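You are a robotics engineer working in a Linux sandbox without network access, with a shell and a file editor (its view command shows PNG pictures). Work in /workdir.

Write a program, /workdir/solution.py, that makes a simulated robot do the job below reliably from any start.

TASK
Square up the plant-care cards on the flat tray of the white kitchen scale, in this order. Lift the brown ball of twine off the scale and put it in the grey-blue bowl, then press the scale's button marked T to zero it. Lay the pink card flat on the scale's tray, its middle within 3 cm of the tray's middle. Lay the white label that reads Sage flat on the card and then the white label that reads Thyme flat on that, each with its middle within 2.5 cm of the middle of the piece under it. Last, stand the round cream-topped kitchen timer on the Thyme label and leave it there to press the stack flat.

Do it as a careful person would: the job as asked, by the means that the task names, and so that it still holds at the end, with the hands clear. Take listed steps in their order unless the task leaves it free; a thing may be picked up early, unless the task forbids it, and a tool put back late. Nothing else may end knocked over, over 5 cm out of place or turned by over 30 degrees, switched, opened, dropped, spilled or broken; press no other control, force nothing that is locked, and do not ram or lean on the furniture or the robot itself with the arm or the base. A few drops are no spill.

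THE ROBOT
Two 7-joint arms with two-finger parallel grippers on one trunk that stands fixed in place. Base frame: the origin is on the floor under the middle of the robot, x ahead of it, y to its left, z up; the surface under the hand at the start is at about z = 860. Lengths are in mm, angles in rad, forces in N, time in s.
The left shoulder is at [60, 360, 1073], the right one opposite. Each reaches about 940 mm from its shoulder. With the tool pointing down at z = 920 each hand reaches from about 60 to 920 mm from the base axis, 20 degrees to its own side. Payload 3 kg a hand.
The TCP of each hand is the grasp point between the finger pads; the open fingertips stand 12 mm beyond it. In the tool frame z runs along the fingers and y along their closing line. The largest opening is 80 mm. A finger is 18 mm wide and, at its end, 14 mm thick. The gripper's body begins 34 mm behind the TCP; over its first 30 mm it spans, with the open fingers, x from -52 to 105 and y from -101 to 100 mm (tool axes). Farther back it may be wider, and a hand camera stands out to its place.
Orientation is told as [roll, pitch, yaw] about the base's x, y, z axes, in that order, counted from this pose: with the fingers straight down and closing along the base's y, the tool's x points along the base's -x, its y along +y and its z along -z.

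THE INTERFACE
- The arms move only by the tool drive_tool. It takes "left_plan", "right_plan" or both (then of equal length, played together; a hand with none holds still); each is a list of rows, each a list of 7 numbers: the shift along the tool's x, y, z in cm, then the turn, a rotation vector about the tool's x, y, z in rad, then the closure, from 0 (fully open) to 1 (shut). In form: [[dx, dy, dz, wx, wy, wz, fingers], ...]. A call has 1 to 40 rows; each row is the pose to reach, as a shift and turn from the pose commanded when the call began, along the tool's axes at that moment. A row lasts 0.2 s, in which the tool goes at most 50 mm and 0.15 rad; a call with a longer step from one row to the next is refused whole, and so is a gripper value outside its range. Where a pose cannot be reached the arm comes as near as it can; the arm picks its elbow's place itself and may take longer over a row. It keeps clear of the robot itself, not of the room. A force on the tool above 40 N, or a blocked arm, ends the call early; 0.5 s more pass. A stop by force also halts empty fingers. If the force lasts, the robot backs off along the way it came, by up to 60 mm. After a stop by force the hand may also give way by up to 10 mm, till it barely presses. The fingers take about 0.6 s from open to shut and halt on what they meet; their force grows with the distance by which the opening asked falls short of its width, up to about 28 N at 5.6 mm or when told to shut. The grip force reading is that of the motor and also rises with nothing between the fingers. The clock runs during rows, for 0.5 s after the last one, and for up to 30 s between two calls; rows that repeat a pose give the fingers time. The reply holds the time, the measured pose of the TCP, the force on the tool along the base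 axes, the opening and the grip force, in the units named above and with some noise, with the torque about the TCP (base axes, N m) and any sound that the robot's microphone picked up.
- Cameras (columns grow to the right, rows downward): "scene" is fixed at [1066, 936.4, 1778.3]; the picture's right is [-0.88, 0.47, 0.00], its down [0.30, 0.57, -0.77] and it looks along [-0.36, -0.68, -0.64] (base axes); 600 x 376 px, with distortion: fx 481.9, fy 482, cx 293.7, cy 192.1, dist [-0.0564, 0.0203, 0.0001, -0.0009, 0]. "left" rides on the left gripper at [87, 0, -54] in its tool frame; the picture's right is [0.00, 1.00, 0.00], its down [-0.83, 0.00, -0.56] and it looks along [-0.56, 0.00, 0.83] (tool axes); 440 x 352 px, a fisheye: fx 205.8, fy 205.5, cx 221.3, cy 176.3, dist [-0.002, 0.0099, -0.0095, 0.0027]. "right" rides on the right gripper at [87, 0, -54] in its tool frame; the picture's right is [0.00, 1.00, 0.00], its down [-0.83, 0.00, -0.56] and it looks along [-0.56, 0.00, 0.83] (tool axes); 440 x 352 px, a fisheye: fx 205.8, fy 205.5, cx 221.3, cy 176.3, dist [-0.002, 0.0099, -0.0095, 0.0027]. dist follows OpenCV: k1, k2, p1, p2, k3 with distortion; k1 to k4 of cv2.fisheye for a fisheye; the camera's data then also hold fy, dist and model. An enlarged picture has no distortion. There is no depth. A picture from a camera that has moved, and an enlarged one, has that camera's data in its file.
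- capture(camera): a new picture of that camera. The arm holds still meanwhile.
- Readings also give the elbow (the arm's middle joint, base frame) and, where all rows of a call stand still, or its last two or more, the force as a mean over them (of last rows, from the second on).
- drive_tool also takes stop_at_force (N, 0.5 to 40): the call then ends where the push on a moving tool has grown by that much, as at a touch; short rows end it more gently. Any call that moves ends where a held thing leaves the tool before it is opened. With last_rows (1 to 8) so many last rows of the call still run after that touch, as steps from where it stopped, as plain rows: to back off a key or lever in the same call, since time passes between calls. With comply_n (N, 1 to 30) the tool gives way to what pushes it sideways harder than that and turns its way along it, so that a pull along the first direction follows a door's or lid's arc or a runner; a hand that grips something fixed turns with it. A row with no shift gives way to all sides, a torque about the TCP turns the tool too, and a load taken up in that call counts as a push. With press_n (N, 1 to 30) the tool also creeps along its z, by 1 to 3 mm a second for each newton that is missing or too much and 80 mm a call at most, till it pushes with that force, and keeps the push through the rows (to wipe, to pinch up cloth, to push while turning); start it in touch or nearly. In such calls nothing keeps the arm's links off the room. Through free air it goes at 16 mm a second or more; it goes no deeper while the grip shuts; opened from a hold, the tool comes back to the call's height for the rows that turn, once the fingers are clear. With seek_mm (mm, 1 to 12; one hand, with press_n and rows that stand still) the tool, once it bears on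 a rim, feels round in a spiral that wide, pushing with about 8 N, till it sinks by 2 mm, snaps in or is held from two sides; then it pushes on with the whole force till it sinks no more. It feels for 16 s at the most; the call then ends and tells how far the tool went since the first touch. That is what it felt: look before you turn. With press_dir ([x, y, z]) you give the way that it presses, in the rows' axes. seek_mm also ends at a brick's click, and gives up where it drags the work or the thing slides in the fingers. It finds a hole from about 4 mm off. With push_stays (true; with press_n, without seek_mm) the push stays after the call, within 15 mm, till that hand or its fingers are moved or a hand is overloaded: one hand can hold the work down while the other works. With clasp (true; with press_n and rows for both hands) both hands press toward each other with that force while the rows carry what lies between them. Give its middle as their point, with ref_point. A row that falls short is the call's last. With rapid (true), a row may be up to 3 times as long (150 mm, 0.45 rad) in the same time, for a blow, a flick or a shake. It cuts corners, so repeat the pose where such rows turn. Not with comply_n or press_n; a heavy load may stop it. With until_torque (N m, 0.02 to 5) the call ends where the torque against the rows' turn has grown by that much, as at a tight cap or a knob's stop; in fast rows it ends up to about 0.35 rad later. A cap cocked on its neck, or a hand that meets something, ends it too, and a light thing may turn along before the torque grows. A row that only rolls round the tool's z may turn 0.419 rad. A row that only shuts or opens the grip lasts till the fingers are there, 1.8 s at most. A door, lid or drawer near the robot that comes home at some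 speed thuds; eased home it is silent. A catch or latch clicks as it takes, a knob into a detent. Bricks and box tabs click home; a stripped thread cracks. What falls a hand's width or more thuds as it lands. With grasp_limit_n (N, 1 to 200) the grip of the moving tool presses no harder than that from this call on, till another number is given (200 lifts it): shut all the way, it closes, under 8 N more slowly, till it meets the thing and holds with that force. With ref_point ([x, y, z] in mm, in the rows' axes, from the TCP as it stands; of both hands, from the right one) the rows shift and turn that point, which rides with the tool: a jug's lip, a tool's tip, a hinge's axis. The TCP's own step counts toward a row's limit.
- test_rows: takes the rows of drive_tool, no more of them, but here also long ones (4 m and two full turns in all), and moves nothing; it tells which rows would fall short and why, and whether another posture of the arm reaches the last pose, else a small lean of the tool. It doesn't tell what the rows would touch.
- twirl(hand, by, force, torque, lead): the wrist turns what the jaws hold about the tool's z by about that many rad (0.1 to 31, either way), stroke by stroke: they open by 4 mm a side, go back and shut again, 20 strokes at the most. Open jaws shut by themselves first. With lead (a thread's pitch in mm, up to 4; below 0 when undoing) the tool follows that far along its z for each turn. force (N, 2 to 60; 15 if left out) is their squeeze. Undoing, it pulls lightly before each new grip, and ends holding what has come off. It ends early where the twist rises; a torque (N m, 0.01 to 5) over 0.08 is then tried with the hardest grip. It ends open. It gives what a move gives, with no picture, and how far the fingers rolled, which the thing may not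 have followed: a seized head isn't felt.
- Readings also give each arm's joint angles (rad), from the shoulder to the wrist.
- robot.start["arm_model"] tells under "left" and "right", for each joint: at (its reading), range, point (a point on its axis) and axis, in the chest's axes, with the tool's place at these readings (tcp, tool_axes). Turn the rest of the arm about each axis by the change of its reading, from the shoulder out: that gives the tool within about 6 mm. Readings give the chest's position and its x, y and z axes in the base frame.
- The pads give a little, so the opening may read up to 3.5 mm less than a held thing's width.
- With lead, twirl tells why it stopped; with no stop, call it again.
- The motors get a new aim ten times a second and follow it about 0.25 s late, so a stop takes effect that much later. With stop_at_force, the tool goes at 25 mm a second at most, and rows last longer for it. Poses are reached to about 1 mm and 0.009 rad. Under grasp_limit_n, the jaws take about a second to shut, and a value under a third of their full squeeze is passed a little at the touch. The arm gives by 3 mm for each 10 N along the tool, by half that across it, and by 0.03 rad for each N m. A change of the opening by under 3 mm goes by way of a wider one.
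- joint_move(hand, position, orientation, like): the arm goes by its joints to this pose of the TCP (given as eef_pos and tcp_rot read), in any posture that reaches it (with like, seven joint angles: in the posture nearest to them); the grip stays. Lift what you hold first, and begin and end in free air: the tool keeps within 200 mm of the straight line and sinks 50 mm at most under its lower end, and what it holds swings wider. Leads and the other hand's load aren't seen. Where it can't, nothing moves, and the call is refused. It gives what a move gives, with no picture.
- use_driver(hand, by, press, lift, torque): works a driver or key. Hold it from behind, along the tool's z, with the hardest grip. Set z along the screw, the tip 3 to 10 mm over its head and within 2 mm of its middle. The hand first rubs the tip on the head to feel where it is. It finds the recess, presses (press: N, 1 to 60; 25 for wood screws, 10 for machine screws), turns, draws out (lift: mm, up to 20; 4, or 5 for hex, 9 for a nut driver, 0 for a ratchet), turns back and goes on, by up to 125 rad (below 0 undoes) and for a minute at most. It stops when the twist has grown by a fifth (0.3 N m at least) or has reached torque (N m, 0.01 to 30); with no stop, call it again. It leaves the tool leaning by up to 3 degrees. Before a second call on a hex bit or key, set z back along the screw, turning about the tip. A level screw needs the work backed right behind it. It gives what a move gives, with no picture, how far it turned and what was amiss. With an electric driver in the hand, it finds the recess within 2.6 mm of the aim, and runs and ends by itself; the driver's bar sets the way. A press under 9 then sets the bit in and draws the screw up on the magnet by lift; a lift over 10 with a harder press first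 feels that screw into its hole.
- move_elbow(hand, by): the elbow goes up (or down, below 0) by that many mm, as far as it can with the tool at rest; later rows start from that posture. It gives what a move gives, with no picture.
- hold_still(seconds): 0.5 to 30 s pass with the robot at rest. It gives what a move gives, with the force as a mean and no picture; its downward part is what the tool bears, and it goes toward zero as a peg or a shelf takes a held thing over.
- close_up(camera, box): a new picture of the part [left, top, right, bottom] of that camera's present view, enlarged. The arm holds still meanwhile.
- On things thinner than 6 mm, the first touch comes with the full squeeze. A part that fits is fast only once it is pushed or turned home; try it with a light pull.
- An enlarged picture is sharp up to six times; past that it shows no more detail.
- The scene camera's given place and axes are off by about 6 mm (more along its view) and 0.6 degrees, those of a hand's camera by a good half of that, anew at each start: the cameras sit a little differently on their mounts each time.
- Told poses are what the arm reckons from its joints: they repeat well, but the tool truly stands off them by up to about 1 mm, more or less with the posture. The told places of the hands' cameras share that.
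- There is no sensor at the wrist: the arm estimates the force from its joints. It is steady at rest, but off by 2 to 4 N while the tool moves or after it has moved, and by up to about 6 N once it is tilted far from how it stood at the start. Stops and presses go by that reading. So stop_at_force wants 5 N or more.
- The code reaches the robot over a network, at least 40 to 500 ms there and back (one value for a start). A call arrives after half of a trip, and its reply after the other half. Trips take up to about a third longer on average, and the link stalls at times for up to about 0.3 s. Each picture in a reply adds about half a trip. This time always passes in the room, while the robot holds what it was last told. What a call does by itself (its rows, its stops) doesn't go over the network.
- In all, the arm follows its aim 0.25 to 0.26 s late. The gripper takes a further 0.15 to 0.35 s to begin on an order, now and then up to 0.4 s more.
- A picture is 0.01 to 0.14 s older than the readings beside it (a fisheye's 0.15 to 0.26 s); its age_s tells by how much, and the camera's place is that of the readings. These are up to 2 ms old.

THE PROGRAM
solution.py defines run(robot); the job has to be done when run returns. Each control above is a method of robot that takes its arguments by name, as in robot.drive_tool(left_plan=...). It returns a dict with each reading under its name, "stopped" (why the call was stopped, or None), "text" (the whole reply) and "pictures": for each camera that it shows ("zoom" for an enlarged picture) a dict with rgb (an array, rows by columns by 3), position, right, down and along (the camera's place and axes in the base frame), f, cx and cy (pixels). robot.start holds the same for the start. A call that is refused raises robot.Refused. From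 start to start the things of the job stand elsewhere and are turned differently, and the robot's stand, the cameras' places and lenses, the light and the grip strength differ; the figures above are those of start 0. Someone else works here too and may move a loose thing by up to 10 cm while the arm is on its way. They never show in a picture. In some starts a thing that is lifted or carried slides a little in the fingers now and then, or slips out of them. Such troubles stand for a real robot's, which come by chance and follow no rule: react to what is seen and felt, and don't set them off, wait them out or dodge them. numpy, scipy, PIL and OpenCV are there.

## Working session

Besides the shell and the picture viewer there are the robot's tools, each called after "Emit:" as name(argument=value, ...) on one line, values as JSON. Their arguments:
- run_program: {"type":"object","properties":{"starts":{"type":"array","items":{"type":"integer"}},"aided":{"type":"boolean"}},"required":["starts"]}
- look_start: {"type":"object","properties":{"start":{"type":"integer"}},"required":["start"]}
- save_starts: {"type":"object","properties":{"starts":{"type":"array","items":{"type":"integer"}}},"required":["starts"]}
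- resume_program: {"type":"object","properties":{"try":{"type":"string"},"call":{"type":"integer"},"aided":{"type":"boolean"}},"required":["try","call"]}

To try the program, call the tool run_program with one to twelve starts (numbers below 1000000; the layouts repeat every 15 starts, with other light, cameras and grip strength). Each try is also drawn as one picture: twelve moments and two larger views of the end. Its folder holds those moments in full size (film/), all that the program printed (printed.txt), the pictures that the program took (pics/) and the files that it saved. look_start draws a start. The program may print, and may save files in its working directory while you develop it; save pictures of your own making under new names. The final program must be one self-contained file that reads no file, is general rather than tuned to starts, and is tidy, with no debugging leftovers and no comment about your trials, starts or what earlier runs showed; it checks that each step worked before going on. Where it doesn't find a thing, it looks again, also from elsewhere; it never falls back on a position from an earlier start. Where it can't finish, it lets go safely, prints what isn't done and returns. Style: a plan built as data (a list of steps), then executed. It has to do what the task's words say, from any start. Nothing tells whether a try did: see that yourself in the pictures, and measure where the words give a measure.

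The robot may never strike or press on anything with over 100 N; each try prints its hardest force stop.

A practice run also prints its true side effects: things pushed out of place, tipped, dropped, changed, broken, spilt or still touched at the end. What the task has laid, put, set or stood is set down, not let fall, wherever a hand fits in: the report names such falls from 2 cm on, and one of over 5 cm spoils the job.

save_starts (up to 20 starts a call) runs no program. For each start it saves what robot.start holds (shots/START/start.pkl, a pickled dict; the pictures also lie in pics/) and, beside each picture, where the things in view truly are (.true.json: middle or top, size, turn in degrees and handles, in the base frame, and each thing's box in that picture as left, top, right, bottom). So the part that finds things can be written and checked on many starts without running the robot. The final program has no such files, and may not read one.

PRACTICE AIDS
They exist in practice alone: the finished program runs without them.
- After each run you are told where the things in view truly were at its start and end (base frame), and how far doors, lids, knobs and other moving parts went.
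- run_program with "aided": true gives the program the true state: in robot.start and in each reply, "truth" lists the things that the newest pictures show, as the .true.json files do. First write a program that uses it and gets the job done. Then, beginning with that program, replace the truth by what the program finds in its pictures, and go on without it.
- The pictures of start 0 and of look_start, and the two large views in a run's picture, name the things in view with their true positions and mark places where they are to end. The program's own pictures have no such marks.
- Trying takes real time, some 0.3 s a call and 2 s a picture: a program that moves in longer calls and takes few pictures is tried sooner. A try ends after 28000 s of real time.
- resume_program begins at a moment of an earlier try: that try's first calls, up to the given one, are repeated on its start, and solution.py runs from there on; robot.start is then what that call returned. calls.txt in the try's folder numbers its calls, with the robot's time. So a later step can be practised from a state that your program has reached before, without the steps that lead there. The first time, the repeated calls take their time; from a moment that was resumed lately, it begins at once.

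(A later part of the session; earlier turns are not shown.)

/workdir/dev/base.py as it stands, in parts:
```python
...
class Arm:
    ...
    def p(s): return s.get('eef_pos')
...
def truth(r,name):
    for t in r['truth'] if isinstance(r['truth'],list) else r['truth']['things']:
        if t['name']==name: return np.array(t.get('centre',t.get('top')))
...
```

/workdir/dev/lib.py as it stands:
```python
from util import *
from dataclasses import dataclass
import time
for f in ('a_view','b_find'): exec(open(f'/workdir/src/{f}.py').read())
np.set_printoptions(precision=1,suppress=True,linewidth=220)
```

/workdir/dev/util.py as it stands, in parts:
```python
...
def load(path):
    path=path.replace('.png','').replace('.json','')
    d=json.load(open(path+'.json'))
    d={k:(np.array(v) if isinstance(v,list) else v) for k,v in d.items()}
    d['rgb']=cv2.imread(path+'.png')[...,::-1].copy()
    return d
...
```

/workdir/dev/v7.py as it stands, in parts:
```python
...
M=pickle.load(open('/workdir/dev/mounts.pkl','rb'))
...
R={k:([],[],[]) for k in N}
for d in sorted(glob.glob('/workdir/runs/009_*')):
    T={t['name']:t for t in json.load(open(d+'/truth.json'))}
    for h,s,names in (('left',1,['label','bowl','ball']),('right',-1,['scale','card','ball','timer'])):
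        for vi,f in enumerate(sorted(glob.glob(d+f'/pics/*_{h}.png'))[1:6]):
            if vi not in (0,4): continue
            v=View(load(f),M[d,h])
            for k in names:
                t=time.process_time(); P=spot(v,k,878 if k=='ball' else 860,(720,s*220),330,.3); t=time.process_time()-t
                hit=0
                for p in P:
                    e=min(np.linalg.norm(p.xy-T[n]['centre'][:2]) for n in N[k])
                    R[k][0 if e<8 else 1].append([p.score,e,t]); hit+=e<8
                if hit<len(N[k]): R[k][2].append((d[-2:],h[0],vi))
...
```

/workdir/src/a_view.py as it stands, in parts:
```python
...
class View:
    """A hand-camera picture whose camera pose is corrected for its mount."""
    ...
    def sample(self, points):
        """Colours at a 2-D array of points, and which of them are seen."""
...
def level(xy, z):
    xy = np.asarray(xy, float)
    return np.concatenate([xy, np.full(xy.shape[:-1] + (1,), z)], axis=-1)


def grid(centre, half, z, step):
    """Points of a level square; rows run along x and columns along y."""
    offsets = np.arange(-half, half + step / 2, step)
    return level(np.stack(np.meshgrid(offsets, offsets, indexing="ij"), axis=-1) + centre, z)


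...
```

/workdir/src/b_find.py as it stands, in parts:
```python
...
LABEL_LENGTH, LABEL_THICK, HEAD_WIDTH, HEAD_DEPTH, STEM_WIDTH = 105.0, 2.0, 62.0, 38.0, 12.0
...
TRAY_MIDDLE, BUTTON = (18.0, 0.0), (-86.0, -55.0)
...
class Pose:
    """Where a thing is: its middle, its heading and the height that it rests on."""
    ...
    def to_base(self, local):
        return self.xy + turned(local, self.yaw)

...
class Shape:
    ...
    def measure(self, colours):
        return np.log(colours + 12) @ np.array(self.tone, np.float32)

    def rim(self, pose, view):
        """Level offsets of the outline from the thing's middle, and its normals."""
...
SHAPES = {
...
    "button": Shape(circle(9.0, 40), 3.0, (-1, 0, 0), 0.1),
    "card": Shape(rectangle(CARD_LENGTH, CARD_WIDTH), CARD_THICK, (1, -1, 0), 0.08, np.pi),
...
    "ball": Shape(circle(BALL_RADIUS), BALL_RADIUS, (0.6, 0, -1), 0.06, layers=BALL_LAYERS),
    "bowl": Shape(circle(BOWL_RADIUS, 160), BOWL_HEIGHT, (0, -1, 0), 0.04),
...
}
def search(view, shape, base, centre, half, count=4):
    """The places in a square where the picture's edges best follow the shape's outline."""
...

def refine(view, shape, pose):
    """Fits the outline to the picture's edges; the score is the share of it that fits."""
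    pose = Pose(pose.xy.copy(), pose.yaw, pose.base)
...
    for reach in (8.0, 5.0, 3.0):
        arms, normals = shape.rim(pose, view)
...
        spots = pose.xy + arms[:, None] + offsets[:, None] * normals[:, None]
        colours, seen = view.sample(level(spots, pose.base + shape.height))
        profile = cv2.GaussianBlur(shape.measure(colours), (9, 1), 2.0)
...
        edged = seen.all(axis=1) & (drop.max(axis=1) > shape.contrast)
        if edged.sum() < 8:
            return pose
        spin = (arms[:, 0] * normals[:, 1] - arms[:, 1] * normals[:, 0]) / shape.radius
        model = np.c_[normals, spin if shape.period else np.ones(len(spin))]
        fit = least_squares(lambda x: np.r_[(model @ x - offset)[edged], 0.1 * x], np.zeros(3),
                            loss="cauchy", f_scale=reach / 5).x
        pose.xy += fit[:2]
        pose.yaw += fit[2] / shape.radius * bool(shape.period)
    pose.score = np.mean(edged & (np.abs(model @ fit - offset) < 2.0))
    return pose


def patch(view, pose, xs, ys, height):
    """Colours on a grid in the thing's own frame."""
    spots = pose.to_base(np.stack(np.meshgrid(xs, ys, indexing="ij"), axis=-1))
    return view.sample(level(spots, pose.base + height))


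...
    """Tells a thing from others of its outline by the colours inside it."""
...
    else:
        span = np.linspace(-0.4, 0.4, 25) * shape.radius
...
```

```bash
cd /workdir; ls src dev runs; python3 - <<'E'
s=open('src/b_find.py').read()
a=s.index('def refine'); 
s=s[:a]+'''def refine(view, shape, pose):
    """Fits the outline to the picture's edges; the score is the share of it that fits."""
    pose = Pose(pose.xy.copy(), pose.yaw, pose.base)
    pixel = np.linalg.norm(level(pose.xy, pose.base) - view.position) / view.focal[0]
    blur = int(np.clip(6 * pixel, 4, 12))
    for reach in (8.0, 5.0, 3.0):
        arms, normals = shape.rim(pose, view)
        offsets = 0.25 * np.arange(-4 * reach - blur, 4 * reach + blur + 1)
        spots = pose.xy + arms[:, None] + offsets[:, None] * normals[:, None]
        colours, seen = view.sample(level(spots, pose.base + shape.height))
        profile = cv2.GaussianBlur(shape.measure(colours), (9, 1), 2.0)
        drop = profile[:, :-2 * blur] - profile[:, 2 * blur:]
        offset = offsets[blur:-blur][drop.argmax(axis=1)]
        edged = seen.all(axis=1) & (drop.max(axis=1) > shape.contrast)
        if edged.sum() < 8:
            return pose
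        spin = (arms[:, 0] * normals[:, 1] - arms[:, 1] * normals[:, 0]) / shape.radius
        model = np.c_[normals, spin if shape.period else np.ones(len(spin))]
        fit = least_squares(lambda x: np.r_[(model @ x - offset)[edged], 0.1 * x], np.zeros(3),
                            loss="cauchy", f_scale=reach / 5).x
        pose.xy += fit[:2]
        pose.yaw += fit[2] / shape.radius * bool(shape.period)
    pose.score = np.mean(edged & (np.abs(model @ fit - offset) < 2.0))
    return pose


def patch(view, pose, xs, ys, height):
    """Colours on a grid in the thing's own frame."""
    spots = pose.to_base(np.stack(np.meshgrid(xs, ys, indexing="ij"), axis=-1))
    return view.sample(level(spots, pose.base + height))


def looks_right(kind, view, pose):
    """Tells a thing from others of its outline by the colours inside it."""
    shape = SHAPES[kind]
    if kind == "card":
        colours, seen = view.sample(level(pose.to_base(0.9 * shape.outline[0])[None], pose.base))
    elif kind == "label":
        colours, seen = patch(view, pose, np.arange(20.0, 48), np.arange(-24.0, 25), shape.height)
    else:
        span = np.linspace(-0.4, 0.4, 25) * shape.radius
        top = shape.layers[-1][0] if kind == "timer" else shape.height
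        colours, seen = patch(view, pose, span, span, top)
    if seen.mean() < 0.4:
        return False
    red, green, blue = np.log(np.median(colours[seen], axis=0) + 5)
    light = colours[seen].sum(axis=-1)
    evenness = np.percentile(light, 2) / np.median(light)
    return {
        "scale": abs(red - blue) < 0.35 or red - blue > 0.5,
        "button": True,
        "card": red - green > 0.25 and blue > green - 0.05,
        "label": abs(red - green) < 0.22 and evenness < 0.9,
        "ball": red - blue > 0.45 and red > green,
        "bowl": True,
        "timer": red - blue > 0.0 and -0.08 < red - green < 0.25 and evenness > 0.75,
    }[kind]


def spot(view, kind, base, centre, half, least):
    """All poses in a square at which this view shows such a thing, the best first."""
    shape = SHAPES[kind]
    tiles = int(np.ceil(half / 90)) if shape.layers else 1
    middles = grid(centre, half - half / tiles, 0, 2 * half / tiles)[..., :2].reshape(-1, 2)
    rough = [pose for middle in middles for pose in search(view, shape, base, middle, half / tiles)]
    rough.sort(key=lambda pose: -pose.score)
    poses = sorted((refine(view, shape, pose) for pose in rough[:10]), key=lambda pose: -pose.score)
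    found = []
    for pose in poses:
        distinct = all(np.linalg.norm(pose.xy - other.xy) > 0.7 * shape.radius for other in found)
        if pose.score >= least and distinct and looks_right(kind, view, pose):
            found.append(pose)
    return found


WORDS = {
    "Sage": """
        ................................................
        .....####.###...................................
        ....##.....##...................................
        ...####.........................................
        ....#####........###.####...###..###....###.###.
        .....######.....##....###..###...###...###..###.
        .......#####...###...###...##....###..###..###..
        .........####..##....###..###....###..#####.....
        ..#.......###.###....###..###...###...###.......
        ..##.....###...###..####..####..###...###.......
        ..########......####.###...####.###....#####....
        ................................###.............
        .........................##....###..............
        ..........................#######...............""",
    "Thyme": """
        ................................................
        ................................................
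        .............##.................................
        ...#########.##.................................
        ......##.....##.................................
        ......##.....######..##...#..#######.##...##.##.
        .....###....###..##..###..#..##..##..##..##..##.
        .....##.....##...##...##.#..###..##..##..##.....
        .....##.....##...##...###...##..###..##..##.....
        ....####....##..###....#....##..##..###...###...
        ......................#.........................
        ...................###..........................
        ................................................
        ................................................""",
}


def read_label(view, pose):
    """The word that a label's head shows, or None."""
    colours, _ = patch(view, pose, np.arange(47.5, 20.5, -0.25), np.arange(27, -27, -0.25), LABEL_THICK)
    ink = -cv2.GaussianBlur(colours.sum(axis=-1), (0, 0), 2.0)
    likeness = {}
    for word, drawing in WORDS.items():
        glyphs = np.array([[c == "#" for c in row] for row in drawing.split()], np.float32)
        glyphs = cv2.GaussianBlur(cv2.resize(glyphs, None, fx=4, fy=6), (0, 0), 1.5)
        likeness[word] = cv2.matchTemplate(ink, glyphs, cv2.TM_CCOEFF_NORMED).max()
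    second, best = sorted(likeness, key=likeness.get)
    return best if likeness[best] > max(0.55, likeness[second] + 0.15) else None


def front_edge(view, centre, half_width, reach):
    """The table's front edge near a point: a pose on it that heads onto the table."""
    best = None
    along, across = np.arange(-half_width, half_width, 2.0), np.arange(-reach, reach, 0.5)
    for yaw in np.arange(-0.2, 0.201, 0.005):
        frame = Pose(np.array(centre, float), yaw)
        colours, seen = patch(view, frame, across, along, 0.0)
        blueness = np.log((colours[..., 2] + 12) / (colours[..., 0] + 12))
        rise = (np.clip(blueness[6:] - blueness[:-6], -0.4, 0.4) * (seen[6:] & seen[:-6])).mean(axis=1)
        if best is None or rise.max() > best.score:
            best = Pose(frame.to_base([across[rise.argmax() + 3], 0]), yaw, score=rise.max())
    return best if best.score > 0.08 else None
'''
s=s.replace('(0.3, 0.7, 0), 0.04','(0.5, 0.5, 0), 0.07').replace("(1, 0, 0), 0.05, np.pi","(1, 0, 0), 0.08, np.pi").replace("(1, 0, -0.4), 0.05","(1, 0, -0.4), 0.08")
open('src/b_find.py','w').write(s)
t=open('dev/v7.py').read().replace("p.score,*p.info,e,t","p.score,e,t").replace("[:5]","[:2]")
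t+='''
for d in sorted(glob.glob('/workdir/runs/009_*')):
    T={t['name']:t for t in json.load(open(d+'/truth.json'))}; sc=T['kitchen scale']['centre']; out=[]
    zs=sorted(glob.glob(d+'/pics/*_zoom.png'))
    for z,(h,n,k,b) in zip(zs,[('left','thyme plant label','label',860),('left','sage plant label','label',860),('left','soaking bowl','bowl',860),('left','ball of twine','ball',878),('right','kitchen scale','scale',860),('right','index card','card',860),('right','kitchen timer','timer',860)]):
        v=View(load(z),M[d,h]); c=np.array(T[n]['centre'][:2]); P=spot(v,k,b,c+[5,5],30,.3)
        out.append(f"{k} {[round(float(p.score),2) for p in P]} {read_label(v,P[0]) if k=='label' else ''}")
        if k=='scale':
            B=spot(v,'button',878,np.array(sc[:2])+BUTTON,15,.3); out.append(f"btn {B[0].xy-sc[:2]} {B[0].score:.2f}")
    E=[front_edge(View(load(f),M[d,'right']),(560,-250),120,110) for f in sorted(glob.glob(d+'/pics/*_right.png'))[1:6]]
    print(d[-2:],' '.join(out),'edge',[e and (round(float(e.xy[0]-sc[0]+110),1),round(float(e.yaw),3),round(float(e.score),2)) for e in E])
'''
open('dev/v7.py','w').write(t)
E
cd dev; python3 v7.py
```

```text
dev:
base.py
e1.py
e2.py
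e3.py
e4.py
e5.py
e6.py
k1.py
lib.py
m1.png
m2.png
mont.py
mounts.pkl
util.py
v1.py
v2.py
v3.py
v4.py
v5.py
v6.py
v7.py

runs:
002_start0
003_start0
004_start0
005_start0
006_start0
007_start0
008_start0
009_start15
009_start16
009_start17
009_start18
009_start19
009_start20
009_start21
009_start22

src:
a_view.py
b_find.py
scale 16 true min [0.48 0.9  1.49] max [0.94 4.34 1.91] miss []
      false [  0.48 530.33   1.68]
      false [  0.47 470.99   1.91]
card 16 true min [0.79 0.66 1.05] max [1.   2.25 1.3 ] miss []
      false [ 0.48 51.49  1.25]
      false [ 0.39 54.46  1.2 ]
label 30 true min [0.47 0.36 1.39] max [1.   2.28 1.76] miss [('15', 'l', 0), ('20', 'l', 4)]
      false [ 0.54 67.6   1.5 ]
      false [ 0.54 66.91  1.44]
ball 32 true min [0.91 1.02 0.16] max [1.   4.01 0.21] miss []
      false [  0.38 419.33   0.18]
      false [  0.38 410.23   0.18]
bowl 13 true min [0.44 0.77 0.11] max [0.97 2.28 0.16] miss [('16', 'l', 4), ('17', 'l', 0), ('21', 'l', 0)]
      false [ 0.63 43.43  0.11]
      false [ 0.61 47.74  0.13]
timer 12 true min [0.58 0.14 0.15] max [1.   2.17 0.19] miss [('15', 'r', 4), ('16', 'r', 4), ('18', 'r', 4), ('22', 'r', 4)]
      false [  0.54 180.24   0.19]
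      false [  0.47 170.53   0.18]
15 label [1.0] Thyme label [1.0] Sage bowl [0.77]  ball [0.88]  scale [0.98]  btn [-84.73 -53.49] 1.00 card [1.0]  timer [0.89]  edge [(-16.0, -0.005, 0.18), (-9.5, -0.005, 0.2), (-9.5, -0.005, 0.19), (-13.0, -0.005, 0.25), (-11.0, -0.005, 0.26)]
16 label [1.0] Thyme label [1.0] Sage bowl [0.79]  ball [0.9]  scale [0.98]  btn [-85.81 -52.87] 1.00 card [1.0]  timer [0.84]  edge [(-17.5, 0.005, 0.23), (-11.0, 0.005, 0.21), (-10.5, 0.0, 0.21), (-14.5, 0.005, 0.3), (-13.0, 0.005, 0.31)]
17 label [1.0] Thyme label [1.0] Sage bowl [0.83]  ball [0.98]  scale [0.97]  btn [-84.85 -54.27] 1.00 card [1.0]  timer [0.86]  edge [(-16.5, 0.005, 0.14), (-9.0, 0.01, 0.11), (-9.0, 0.0, 0.1), (-13.5, 0.005, 0.18), (-11.5, 0.0, 0.14)]
18 label [1.0] Thyme label [1.0] Sage bowl [0.85]  ball [0.86]  scale [0.95]  btn [-86.49 -54.72] 1.00 card [1.0]  timer [0.76]  edge [(-18.0, 0.0, 0.23), (-11.5, 0.0, 0.15), (-11.0, 0.0, 0.12), (-15.0, 0.0, 0.27), (-13.5, 0.0, 0.25)]
19 label [1.0] Thyme label [1.0] Sage bowl [0.84]  ball [1.0]  scale [0.96]  btn [-86.07 -53.27] 1.00 card [1.0]  timer [0.86]  edge [(-18.5, 0.0, 0.22), (-11.5, 0.005, 0.21), (-11.0, -0.005, 0.21), (-15.5, 0.0, 0.27), (-13.5, 0.0, 0.34)]
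20 label [1.0] Thyme label [1.0] Sage bowl [0.99]  ball [0.86]  scale [0.96]  btn [-86.22 -54.64] 1.00 card [1.0]  timer [0.81]  edge [(-14.5, 0.0, 0.17), (116.0, -0.005, 0.09), (116.5, -0.015, 0.09), (-12.0, 0.0, 0.18), (-11.0, -0.005, 0.14)]
21 label [1.0] Thyme label [1.0] Sage bowl [0.78]  ball [1.0]  scale [0.96]  btn [-85.26 -53.06] 1.00 card [1.0]  timer [0.86]  edge [(-12.5, 0.005, 0.23), (-9.5, 0.005, 0.09), (-6.0, -0.045, 0.12), (-9.5, 0.0, 0.24), (-10.0, 0.0, 0.18)]
22 label [1.0] Thyme label [1.0] Sage bowl [0.89]  ball [0.84]  scale [0.97]  btn [-86.55 -54.95] 1.00 card [1.0]  timer [0.67]  edge [(-19.0, 0.0, 0.2), (-11.5, 0.005, 0.18), (-11.5, -0.005, 0.15), (-16.0, 0.005, 0.27), (-14.0, 0.0, 0.28)]
```

```bash
cd /workdir && ls -la . src dev && cat src/a_view.py
```

```text
.:
total 44
drwxr-xr-x  8 agent agent 4096 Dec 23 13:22 .
drwxr-xr-x 22 root  root  4096 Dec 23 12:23 ..
drwxr-xr-x  2 agent agent 4096 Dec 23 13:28 dev
drwxr-xr-x  2 agent agent 4096 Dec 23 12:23 pics
drwxr-xr-x 17 agent agent 4096 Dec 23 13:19 runs
drwxr-xr-x 17 agent agent 4096 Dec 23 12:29 shots
-rw-r--r--  1 agent agent 5292 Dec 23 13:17 solution.py
drwxr-xr-x  2 agent agent 4096 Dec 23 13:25 src
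drwxr-xr-x  3 agent agent 4096 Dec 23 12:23 start0

dev:
total 2624
drwxr-xr-x 2 agent agent    4096 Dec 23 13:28 .
drwxr-xr-x 8 agent agent    4096 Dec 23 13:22 ..
-rw-r--r-- 1 agent agent    3640 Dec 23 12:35 base.py
-rw-r--r-- 1 agent agent     744 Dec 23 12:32 e1.py
-rw-r--r-- 1 agent agent    1473 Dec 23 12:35 e2.py
-rw-r--r-- 1 agent agent    1379 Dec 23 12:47 e3.py
-rw-r--r-- 1 agent agent    5016 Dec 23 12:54 e4.py
-rw-r--r-- 1 agent agent    1550 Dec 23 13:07 e5.py
-rw-r--r-- 1 agent agent    1652 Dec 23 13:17 e6.py
-rw-r--r-- 1 agent agent     817 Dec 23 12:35 k1.py
-rw-r--r-- 1 agent agent     198 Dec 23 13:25 lib.py
-rw-r--r-- 1 agent agent  462896 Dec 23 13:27 m1.png
-rw-r--r-- 1 agent agent 2125935 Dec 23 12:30 m2.png
-rw-r--r-- 1 agent agent     624 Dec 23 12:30 mont.py
-rw-r--r-- 1 agent agent    1685 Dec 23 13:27 mounts.pkl
-rw-r--r-- 1 agent agent     913 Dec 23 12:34 util.py
-rw-r--r-- 1 agent agent     524 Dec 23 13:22 v1.py
-rw-r--r-- 1 agent agent     959 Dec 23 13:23 v2.py
-rw-r--r-- 1 agent agent    1046 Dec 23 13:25 v3.py
-rw-r--r-- 1 agent agent     928 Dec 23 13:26 v4.py
-rw-r--r-- 1 agent agent     592 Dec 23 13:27 v5.py
-rw-r--r-- 1 agent agent     787 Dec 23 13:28 v6.py
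-rw-r--r-- 1 agent agent    2381 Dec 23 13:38 v7.py

src:
total 32
drwxr-xr-x 2 agent agent  4096 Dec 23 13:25 .
drwxr-xr-x 8 agent agent  4096 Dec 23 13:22 ..
-rw-r--r-- 1 agent agent  5759 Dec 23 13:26 a_view.py
-rw-r--r-- 1 agent agent 12671 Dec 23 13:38 b_find.py
import cv2
import numpy as np
from scipy.optimize import least_squares
from scipy.spatial.transform import Rotation

TABLE = 860.0


# ---------------------------------------------------------------- pictures

class View:
    """A hand-camera picture whose camera pose is corrected for its mount."""

    def __init__(self, picture, mount=np.zeros(6)):
        self.picture = picture
        axes = np.array([picture[k] for k in ("right", "down", "along")], float).T
        self.position = np.array(picture["position"], float) + axes @ mount[:3]
        self.axes = axes @ Rotation.from_rotvec(mount[3:]).as_matrix()
        self.focal = np.array([picture["f"], picture.get("fy", picture["f"])])
        self.centre = np.array([picture["cx"], picture["cy"]])
        self.fisheye = picture.get("model") == "fisheye"
        self.rgb = np.asarray(picture["rgb"], np.float32)

    def project(self, points):
        """Pixels of base-frame points, and which are in view above the fingers."""
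        local = (np.asarray(points, float) - self.position) @ self.axes
        flat, depth = local[..., :2], local[..., 2]
        radius = np.linalg.norm(flat, axis=-1) + 1e-9
        angle = np.arctan2(radius, depth)
        if self.fisheye:
            bend = np.polyval([*self.picture["dist"][::-1], 1.0], angle ** 2)
            scale = angle * bend / radius
        else:
            scale = 1.0 / np.maximum(depth, 1e-3)
        pixels = self.centre + self.focal * flat * scale[..., None]
        inside = np.all((pixels > 1) & (pixels < np.array(self.rgb.shape[1::-1]) - 2), axis=-1)
        return pixels, inside & (angle < 1.03) & (local[..., 1] < 0.26 * depth)

    def sample(self, points):
        """Colours at a 2-D array of points, and which of them are seen."""
        pixels, seen = self.project(points)
        pixels = pixels.clip(-1e4, 1e4).astype(np.float32)
        colours = cv2.remap(self.rgb, pixels[..., 0], pixels[..., 1], cv2.INTER_LINEAR,
                            borderMode=cv2.BORDER_REPLICATE)
        return colours, seen


def level(xy, z):
    xy = np.asarray(xy, float)
    return np.concatenate([xy, np.full(xy.shape[:-1] + (1,), z)], axis=-1)


def grid(centre, half, z, step):
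    """Points of a level square; rows run along x and columns along y."""
    offsets = np.arange(-half, half + step / 2, step)
    return level(np.stack(np.meshgrid(offsets, offsets, indexing="ij"), axis=-1) + centre, z)


def track(first, second, row, col, half=10, reach=14):
    """The cell of the second top-down map that shows the first one's (row, col)."""
    margin = half + reach
    patch = first[row - half:row + half + 1, col - half:col + half + 1]
    area = second[row - margin:row + margin + 1, col - margin:col + margin + 1]
    score = cv2.matchTemplate(area, patch, cv2.TM_CCOEFF_NORMED)
    i, j = np.unravel_index(score.argmax(), score.shape)
    if score[i, j] < 0.7 or not (1 < i < 2 * reach - 1 and 1 < j < 2 * reach - 1):
        return None
    around = score[i - 2:i + 3, j - 2:j + 3].copy()
    around[1:4, 1:4] = -1
    if score[i, j] - around.max() < 0.025:
        return None
    shift = [0.5 * (a - c) / (a - 2 * b + c - 1e-9)
             for a, b, c in (score[i - 1:i + 2, j], score[i, j - 1:j + 2])]
    return row + i - reach + shift[0], col + j - reach + shift[1]


def calibrate(pictures, centre):
    """The mount error of a hand camera that makes its views of the table agree."""
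    step = 1.5
    points = grid(centre, 330, TABLE, step)
    views = [View(picture) for picture in pictures]
    maps, usable = [], []
    for view in views:
        colours, seen = view.sample(points)
        light = np.log(colours.sum(axis=-1) + 30)
        maps.append(cv2.GaussianBlur(light, (0, 0), 0.8) - cv2.GaussianBlur(light, (0, 0), 4))
        seen = cv2.erode(seen.astype(np.uint8), np.ones((21, 21)))
        usable.append(np.pad(seen[25:-25, 25:-25], 25))
    rays, used = [], []
    for home in range(len(views)):
        corners = cv2.goodFeaturesToTrack(maps[home], 200, 0.002, 8, mask=usable[home], blockSize=7)
        for col, row in [] if corners is None else corners[:, 0].astype(int):
            cells = [track(maps[home], other, row, col) if seen[row, col] else None
                     for other, seen in zip(maps, usable)]
            if sum(cell is not None for cell in cells) >= 3:
                used.append([cell is not None for cell in cells])
                spots = [points[0, 0] + step * np.r_[cell or (row, col), 0] for cell in cells]
                rays.append([(spot - v.position) @ v.axes for spot, v in zip(spots, views)])
    if len(rays) < 15:
        return None
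    rays, used = np.array(rays), np.array(used)
    share = (used / used.sum(axis=1, keepdims=True))[..., None]
    axes = np.array([view.axes for view in views])
    places = np.array([view.position for view in views])
    spread = np.array([4, 4, 5, 0.006, 0.006, 0.006])

    def centred(values):
        return (values - (values * share).sum(axis=1, keepdims=True)) * used[..., None]

    def misfit(x):
        shift, turn = np.split(x * spread, 2)
        origins = places + axes @ shift
        along = np.einsum("kij,nkj->nki", axes @ Rotation.from_rotvec(turn).as_matrix(), rays)
        slope = along[..., :2] / along[..., 2:]
        apart = centred(origins[:, :2] + slope * (TABLE + 1 - origins[:, 2:]))
        slope = centred(slope)
        height = -(apart * slope).sum(axis=(1, 2)) / (slope ** 2).sum(axis=(1, 2))
        left_over = (apart + slope * height[:, None, None])[used]
        return np.r_[left_over.ravel(), 0.15 * height, 0.5 * x]

    x = np.zeros(6)
    for tolerance in (2.0, 0.7, 0.3):
        x = least_squares(misfit, x, loss="cauchy", f_scale=tolerance).x
    return x * spread
```

```bash
cd /workdir && cat src/b_find.py
```

```text
# ---------------------------------------------------------------- the things

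CARD_LENGTH, CARD_WIDTH, CARD_THICK = 127.0, 76.0, 1.0
LABEL_LENGTH, LABEL_THICK, HEAD_WIDTH, HEAD_DEPTH, STEM_WIDTH = 105.0, 2.0, 62.0, 38.0, 12.0
SCALE_LENGTH, SCALE_WIDTH, SCALE_HEIGHT = 220.0, 170.0, 18.0
TRAY_MIDDLE, BUTTON = (18.0, 0.0), (-86.0, -55.0)
BALL_RADIUS, BOWL_RADIUS, BOWL_HEIGHT = 37.0, 84.0, 61.0
TIMER_RADIUS, TIMER_HEIGHT = 31.0, 62.0
TRAY = TABLE + SCALE_HEIGHT


def turned(vectors, angle):
    c, s = np.cos(angle), np.sin(angle)
    return np.asarray(vectors, float) @ np.array([[c, s], [-s, c]])


def wrap(angle, period=2 * np.pi):
    return (angle + period / 2) % period - period / 2


@dataclass
class Pose:
    """Where a thing is: its middle, its heading and the height that it rests on."""
    xy: np.ndarray
    yaw: float = 0.0
    base: float = TABLE
    score: float = 0.0

    def to_base(self, local):
        return self.xy + turned(local, self.yaw)

    def to_local(self, xy):
        return turned(np.asarray(xy) - self.xy, -self.yaw)


def polygon(corners, spacing=2.5):
    """Points along a counter-clockwise polygon and their outward normals."""
    points, normals = [], []
    for a, b in zip(np.array(corners), np.roll(corners, -1, axis=0)):
        length = np.linalg.norm(b - a)
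        count = max(1, round(length / spacing))
        points += [a + (b - a) * (k + 0.5) / count for k in range(count)]
        normals += [turned(b - a, -np.pi / 2) / length] * count
    return np.array(points), np.array(normals)


def rectangle(length, width, cut=0.0):
    x, y = length / 2, width / 2
    corners = [(x, cut - y), (x, y - cut), (x - cut, y), (cut - x, y),
               (-x, y - cut), (-x, cut - y), (cut - x, -y), (x - cut, -y)]
    return polygon(corners if cut else corners[::2])


def circle(radius, count=90):
    angles = np.arange(count) * 2 * np.pi / count
    normals = np.c_[np.cos(angles), np.sin(angles)]
    return radius * normals, normals


def tee():
    """A plant label, with its head toward +x."""
    end, head, stem = LABEL_LENGTH / 2, HEAD_WIDTH / 2, STEM_WIDTH / 2
    neck = end - HEAD_DEPTH
    return polygon([(end, -head), (end, head), (neck, head), (neck, stem),
                    (-end, stem), (-end, -stem), (neck, -stem), (neck, -head)])


@dataclass
class Shape:
    """An outline, some way above the thing's foot, across which a colour measure drops.

    A tall round thing has layers, (height, radius) pairs; its outline is their silhouette.
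    """
    outline: tuple
    height: float
    tone: tuple
    contrast: float
    period: float = 0.0
    layers: tuple = ()

    @property
    def radius(self):
        return np.linalg.norm(self.outline[0], axis=1).max()

    def measure(self, colours):
        return np.log(colours + 12) @ np.array(self.tone, np.float32)

    def rim(self, pose, view):
        """Level offsets of the outline from the thing's middle, and its normals."""
        points, normals = (turned(v, pose.yaw) for v in self.outline)
        if self.layers:
            heights, radii = np.array(self.layers).T
            above = view.position[2] - pose.base
            scale = (above - self.height) / (above - heights)
            middles = np.outer(scale - 1, pose.xy - view.position[:2])
            outermost = (normals @ middles.T + scale * radii).argmax(axis=1)
            points = middles[outermost] + (scale * radii)[outermost, None] * normals
        return points, normals


BALL_LAYERS = ((1, 21), (5, 27), (12, 33), (24, 36), (36, 37), (50, 36.5), (60, 34), (67, 30), (71, 24))
DIAL_LAYERS = ((35, 31), (52, 31), (58, 29), (61, 24))
SHAPES = {
    "scale": Shape(rectangle(SCALE_LENGTH - 2, SCALE_WIDTH - 2, 9), SCALE_HEIGHT, (1, 0, 0), 0.08, np.pi),
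    "button": Shape(circle(9.0, 40), 3.0, (-1, 0, 0), 0.1),
    "card": Shape(rectangle(CARD_LENGTH, CARD_WIDTH), CARD_THICK, (1, -1, 0), 0.08, np.pi),
    "label": Shape(tee(), LABEL_THICK, (0.5, 0.5, 0), 0.07, 2 * np.pi),
    "ball": Shape(circle(BALL_RADIUS), BALL_RADIUS, (0.6, 0, -1), 0.06, layers=BALL_LAYERS),
    "bowl": Shape(circle(BOWL_RADIUS, 160), BOWL_HEIGHT, (0, -1, 0), 0.04),
    "timer": Shape(circle(TIMER_RADIUS), TIMER_HEIGHT - 12, (1, 0, -0.4), 0.08, layers=DIAL_LAYERS),
}


def search(view, shape, base, centre, half, count=4):
    """The places in a square where the picture's edges best follow the shape's outline."""
    step = 2.0
    points = grid(centre, half + shape.radius + 6, base + shape.height, step)
    colours, seen = view.sample(points)
    slopes = np.gradient(cv2.GaussianBlur(shape.measure(colours), (0, 0), 1.2))
    slopes = slopes / (np.hypot(*slopes) + shape.contrast / 2) * seen
    size = int(1.5 * shape.radius / step if shape.layers else shape.radius / step) + 2
    best, heading = np.full(seen.shape, -1.0), np.zeros(seen.shape)
    for yaw in np.arange(0, max(shape.period, 1e-6), 4.0 / shape.radius):
        offsets, normals = shape.rim(Pose(np.array(centre), yaw, base), view)
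        cells = np.rint(offsets / step).astype(int).clip(-size, size) + size
        kernel = np.zeros((2 * size + 1, 2 * size + 1, 2), np.float32)
        np.add.at(kernel, tuple(cells.T), -normals / len(cells))
        score = sum(cv2.filter2D(slopes[k].astype(np.float32), -1, kernel[..., k].copy(),
                                 borderType=cv2.BORDER_CONSTANT) for k in (0, 1))
        heading[score > best] = yaw
        best = np.maximum(best, score)
    best[np.abs(points[..., :2] - centre).max(axis=-1) > half] = -1
    poses = []
    for _ in range(count):
        cell = np.unravel_index(best.argmax(), best.shape)
        if best[cell] < 0.15:
            break
        poses.append(Pose(points[cell][:2].copy(), heading[cell], base, best[cell]))
        best[np.linalg.norm(points - points[cell], axis=-1) < 0.5 * shape.radius] = -1
    return poses


def refine(view, shape, pose):
    """Fits the outline to the picture's edges; the score is the share of it that fits."""
    pose = Pose(pose.xy.copy(), pose.yaw, pose.base)
    pixel = np.linalg.norm(level(pose.xy, pose.base) - view.position) / view.focal[0]
    blur = int(np.clip(6 * pixel, 4, 12))
    for reach in (8.0, 5.0, 3.0):
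        arms, normals = shape.rim(pose, view)
        offsets = 0.25 * np.arange(-4 * reach - blur, 4 * reach + blur + 1)
        spots = pose.xy + arms[:, None] + offsets[:, None] * normals[:, None]
        colours, seen = view.sample(level(spots, pose.base + shape.height))
        profile = cv2.GaussianBlur(shape.measure(colours), (9, 1), 2.0)
        drop = profile[:, :-2 * blur] - profile[:, 2 * blur:]
        offset = offsets[blur:-blur][drop.argmax(axis=1)]
        edged = seen.all(axis=1) & (drop.max(axis=1) > shape.contrast)
        if edged.sum() < 8:
            return pose
        spin = (arms[:, 0] * normals[:, 1] - arms[:, 1] * normals[:, 0]) / shape.radius
        model = np.c_[normals, spin if shape.period else np.ones(len(spin))]
        fit = least_squares(lambda x: np.r_[(model @ x - offset)[edged], 0.1 * x], np.zeros(3),
                            loss="cauchy", f_scale=reach / 5).x
        pose.xy += fit[:2]
        pose.yaw += fit[2] / shape.radius * bool(shape.period)
    pose.score = np.mean(edged & (np.abs(model @ fit - offset) < 2.0))
    return pose


def patch(view, pose, xs, ys, height):
    """Colours on a grid in the thing's own frame."""
    spots = pose.to_base(np.stack(np.meshgrid(xs, ys, indexing="ij"), axis=-1))
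    return view.sample(level(spots, pose.base + height))


def looks_right(kind, view, pose):
    """Tells a thing from others of its outline by the colours inside it."""
    shape = SHAPES[kind]
    if kind == "card":
        colours, seen = view.sample(level(pose.to_base(0.9 * shape.outline[0])[None], pose.base))
    elif kind == "label":
        colours, seen = patch(view, pose, np.arange(20.0, 48), np.arange(-24.0, 25), shape.height)
    else:
        span = np.linspace(-0.4, 0.4, 25) * shape.radius
        top = shape.layers[-1][0] if kind == "timer" else shape.height
        colours, seen = patch(view, pose, span, span, top)
    if seen.mean() < 0.4:
        return False
    red, green, blue = np.log(np.median(colours[seen], axis=0) + 5)
    light = colours[seen].sum(axis=-1)
    evenness = np.percentile(light, 2) / np.median(light)
    return {
        "scale": abs(red - blue) < 0.35 or red - blue > 0.5,
        "button": True,
        "card": red - green > 0.25 and blue > green - 0.05,
        "label": abs(red - green) < 0.22 and evenness < 0.9,
        "ball": red - blue > 0.45 and red > green,
        "bowl": True,
        "timer": red - blue > 0.0 and -0.08 < red - green < 0.25 and evenness > 0.75,
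    }[kind]


def spot(view, kind, base, centre, half, least):
    """All poses in a square at which this view shows such a thing, the best first."""
    shape = SHAPES[kind]
    tiles = int(np.ceil(half / 90)) if shape.layers else 1
    middles = grid(centre, half - half / tiles, 0, 2 * half / tiles)[..., :2].reshape(-1, 2)
    rough = [pose for middle in middles for pose in search(view, shape, base, middle, half / tiles)]
    rough.sort(key=lambda pose: -pose.score)
    poses = sorted((refine(view, shape, pose) for pose in rough[:10]), key=lambda pose: -pose.score)
    found = []
    for pose in poses:
        distinct = all(np.linalg.norm(pose.xy - other.xy) > 0.7 * shape.radius for other in found)
        if pose.score >= least and distinct and looks_right(kind, view, pose):
            found.append(pose)
    return found


WORDS = {
    "Sage": """
        ................................................
        .....####.###...................................
        ....##.....##...................................
        ...####.........................................
        ....#####........###.####...###..###....###.###.
        .....######.....##....###..###...###...###..###.
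        .......#####...###...###...##....###..###..###..
        .........####..##....###..###....###..#####.....
        ..#.......###.###....###..###...###...###.......
        ..##.....###...###..####..####..###...###.......
        ..########......####.###...####.###....#####....
        ................................###.............
        .........................##....###..............
        ..........................#######...............""",
    "Thyme": """
        ................................................
        ................................................
        .............##.................................
        ...#########.##.................................
        ......##.....##.................................
        ......##.....######..##...#..#######.##...##.##.
        .....###....###..##..###..#..##..##..##..##..##.
        .....##.....##...##...##.#..###..##..##..##.....
        .....##.....##...##...###...##..###..##..##.....
        ....####....##..###....#....##..##..###...###...
        ......................#.........................
        ...................###..........................
        ................................................
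        ................................................""",
}


def read_label(view, pose):
    """The word that a label's head shows, or None."""
    colours, _ = patch(view, pose, np.arange(47.5, 20.5, -0.25), np.arange(27, -27, -0.25), LABEL_THICK)
    ink = -cv2.GaussianBlur(colours.sum(axis=-1), (0, 0), 2.0)
    likeness = {}
    for word, drawing in WORDS.items():
        glyphs = np.array([[c == "#" for c in row] for row in drawing.split()], np.float32)
        glyphs = cv2.GaussianBlur(cv2.resize(glyphs, None, fx=4, fy=6), (0, 0), 1.5)
        likeness[word] = cv2.matchTemplate(ink, glyphs, cv2.TM_CCOEFF_NORMED).max()
    second, best = sorted(likeness, key=likeness.get)
    return best if likeness[best] > max(0.55, likeness[second] + 0.15) else None


def front_edge(view, centre, half_width, reach):
    """The table's front edge near a point: a pose on it that heads onto the table."""
    best = None
    along, across = np.arange(-half_width, half_width, 2.0), np.arange(-reach, reach, 0.5)
    for yaw in np.arange(-0.2, 0.201, 0.005):
        frame = Pose(np.array(centre, float), yaw)
        colours, seen = patch(view, frame, across, along, 0.0)
        blueness = np.log((colours[..., 2] + 12) / (colours[..., 0] + 12))
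        rise = (np.clip(blueness[6:] - blueness[:-6], -0.4, 0.4) * (seen[6:] & seen[:-6])).mean(axis=1)
        if best is None or rise.max() > best.score:
            best = Pose(frame.to_base([across[rise.argmax() + 3], 0]), yaw, score=rise.max())
    return best if best.score > 0.08 else None
```

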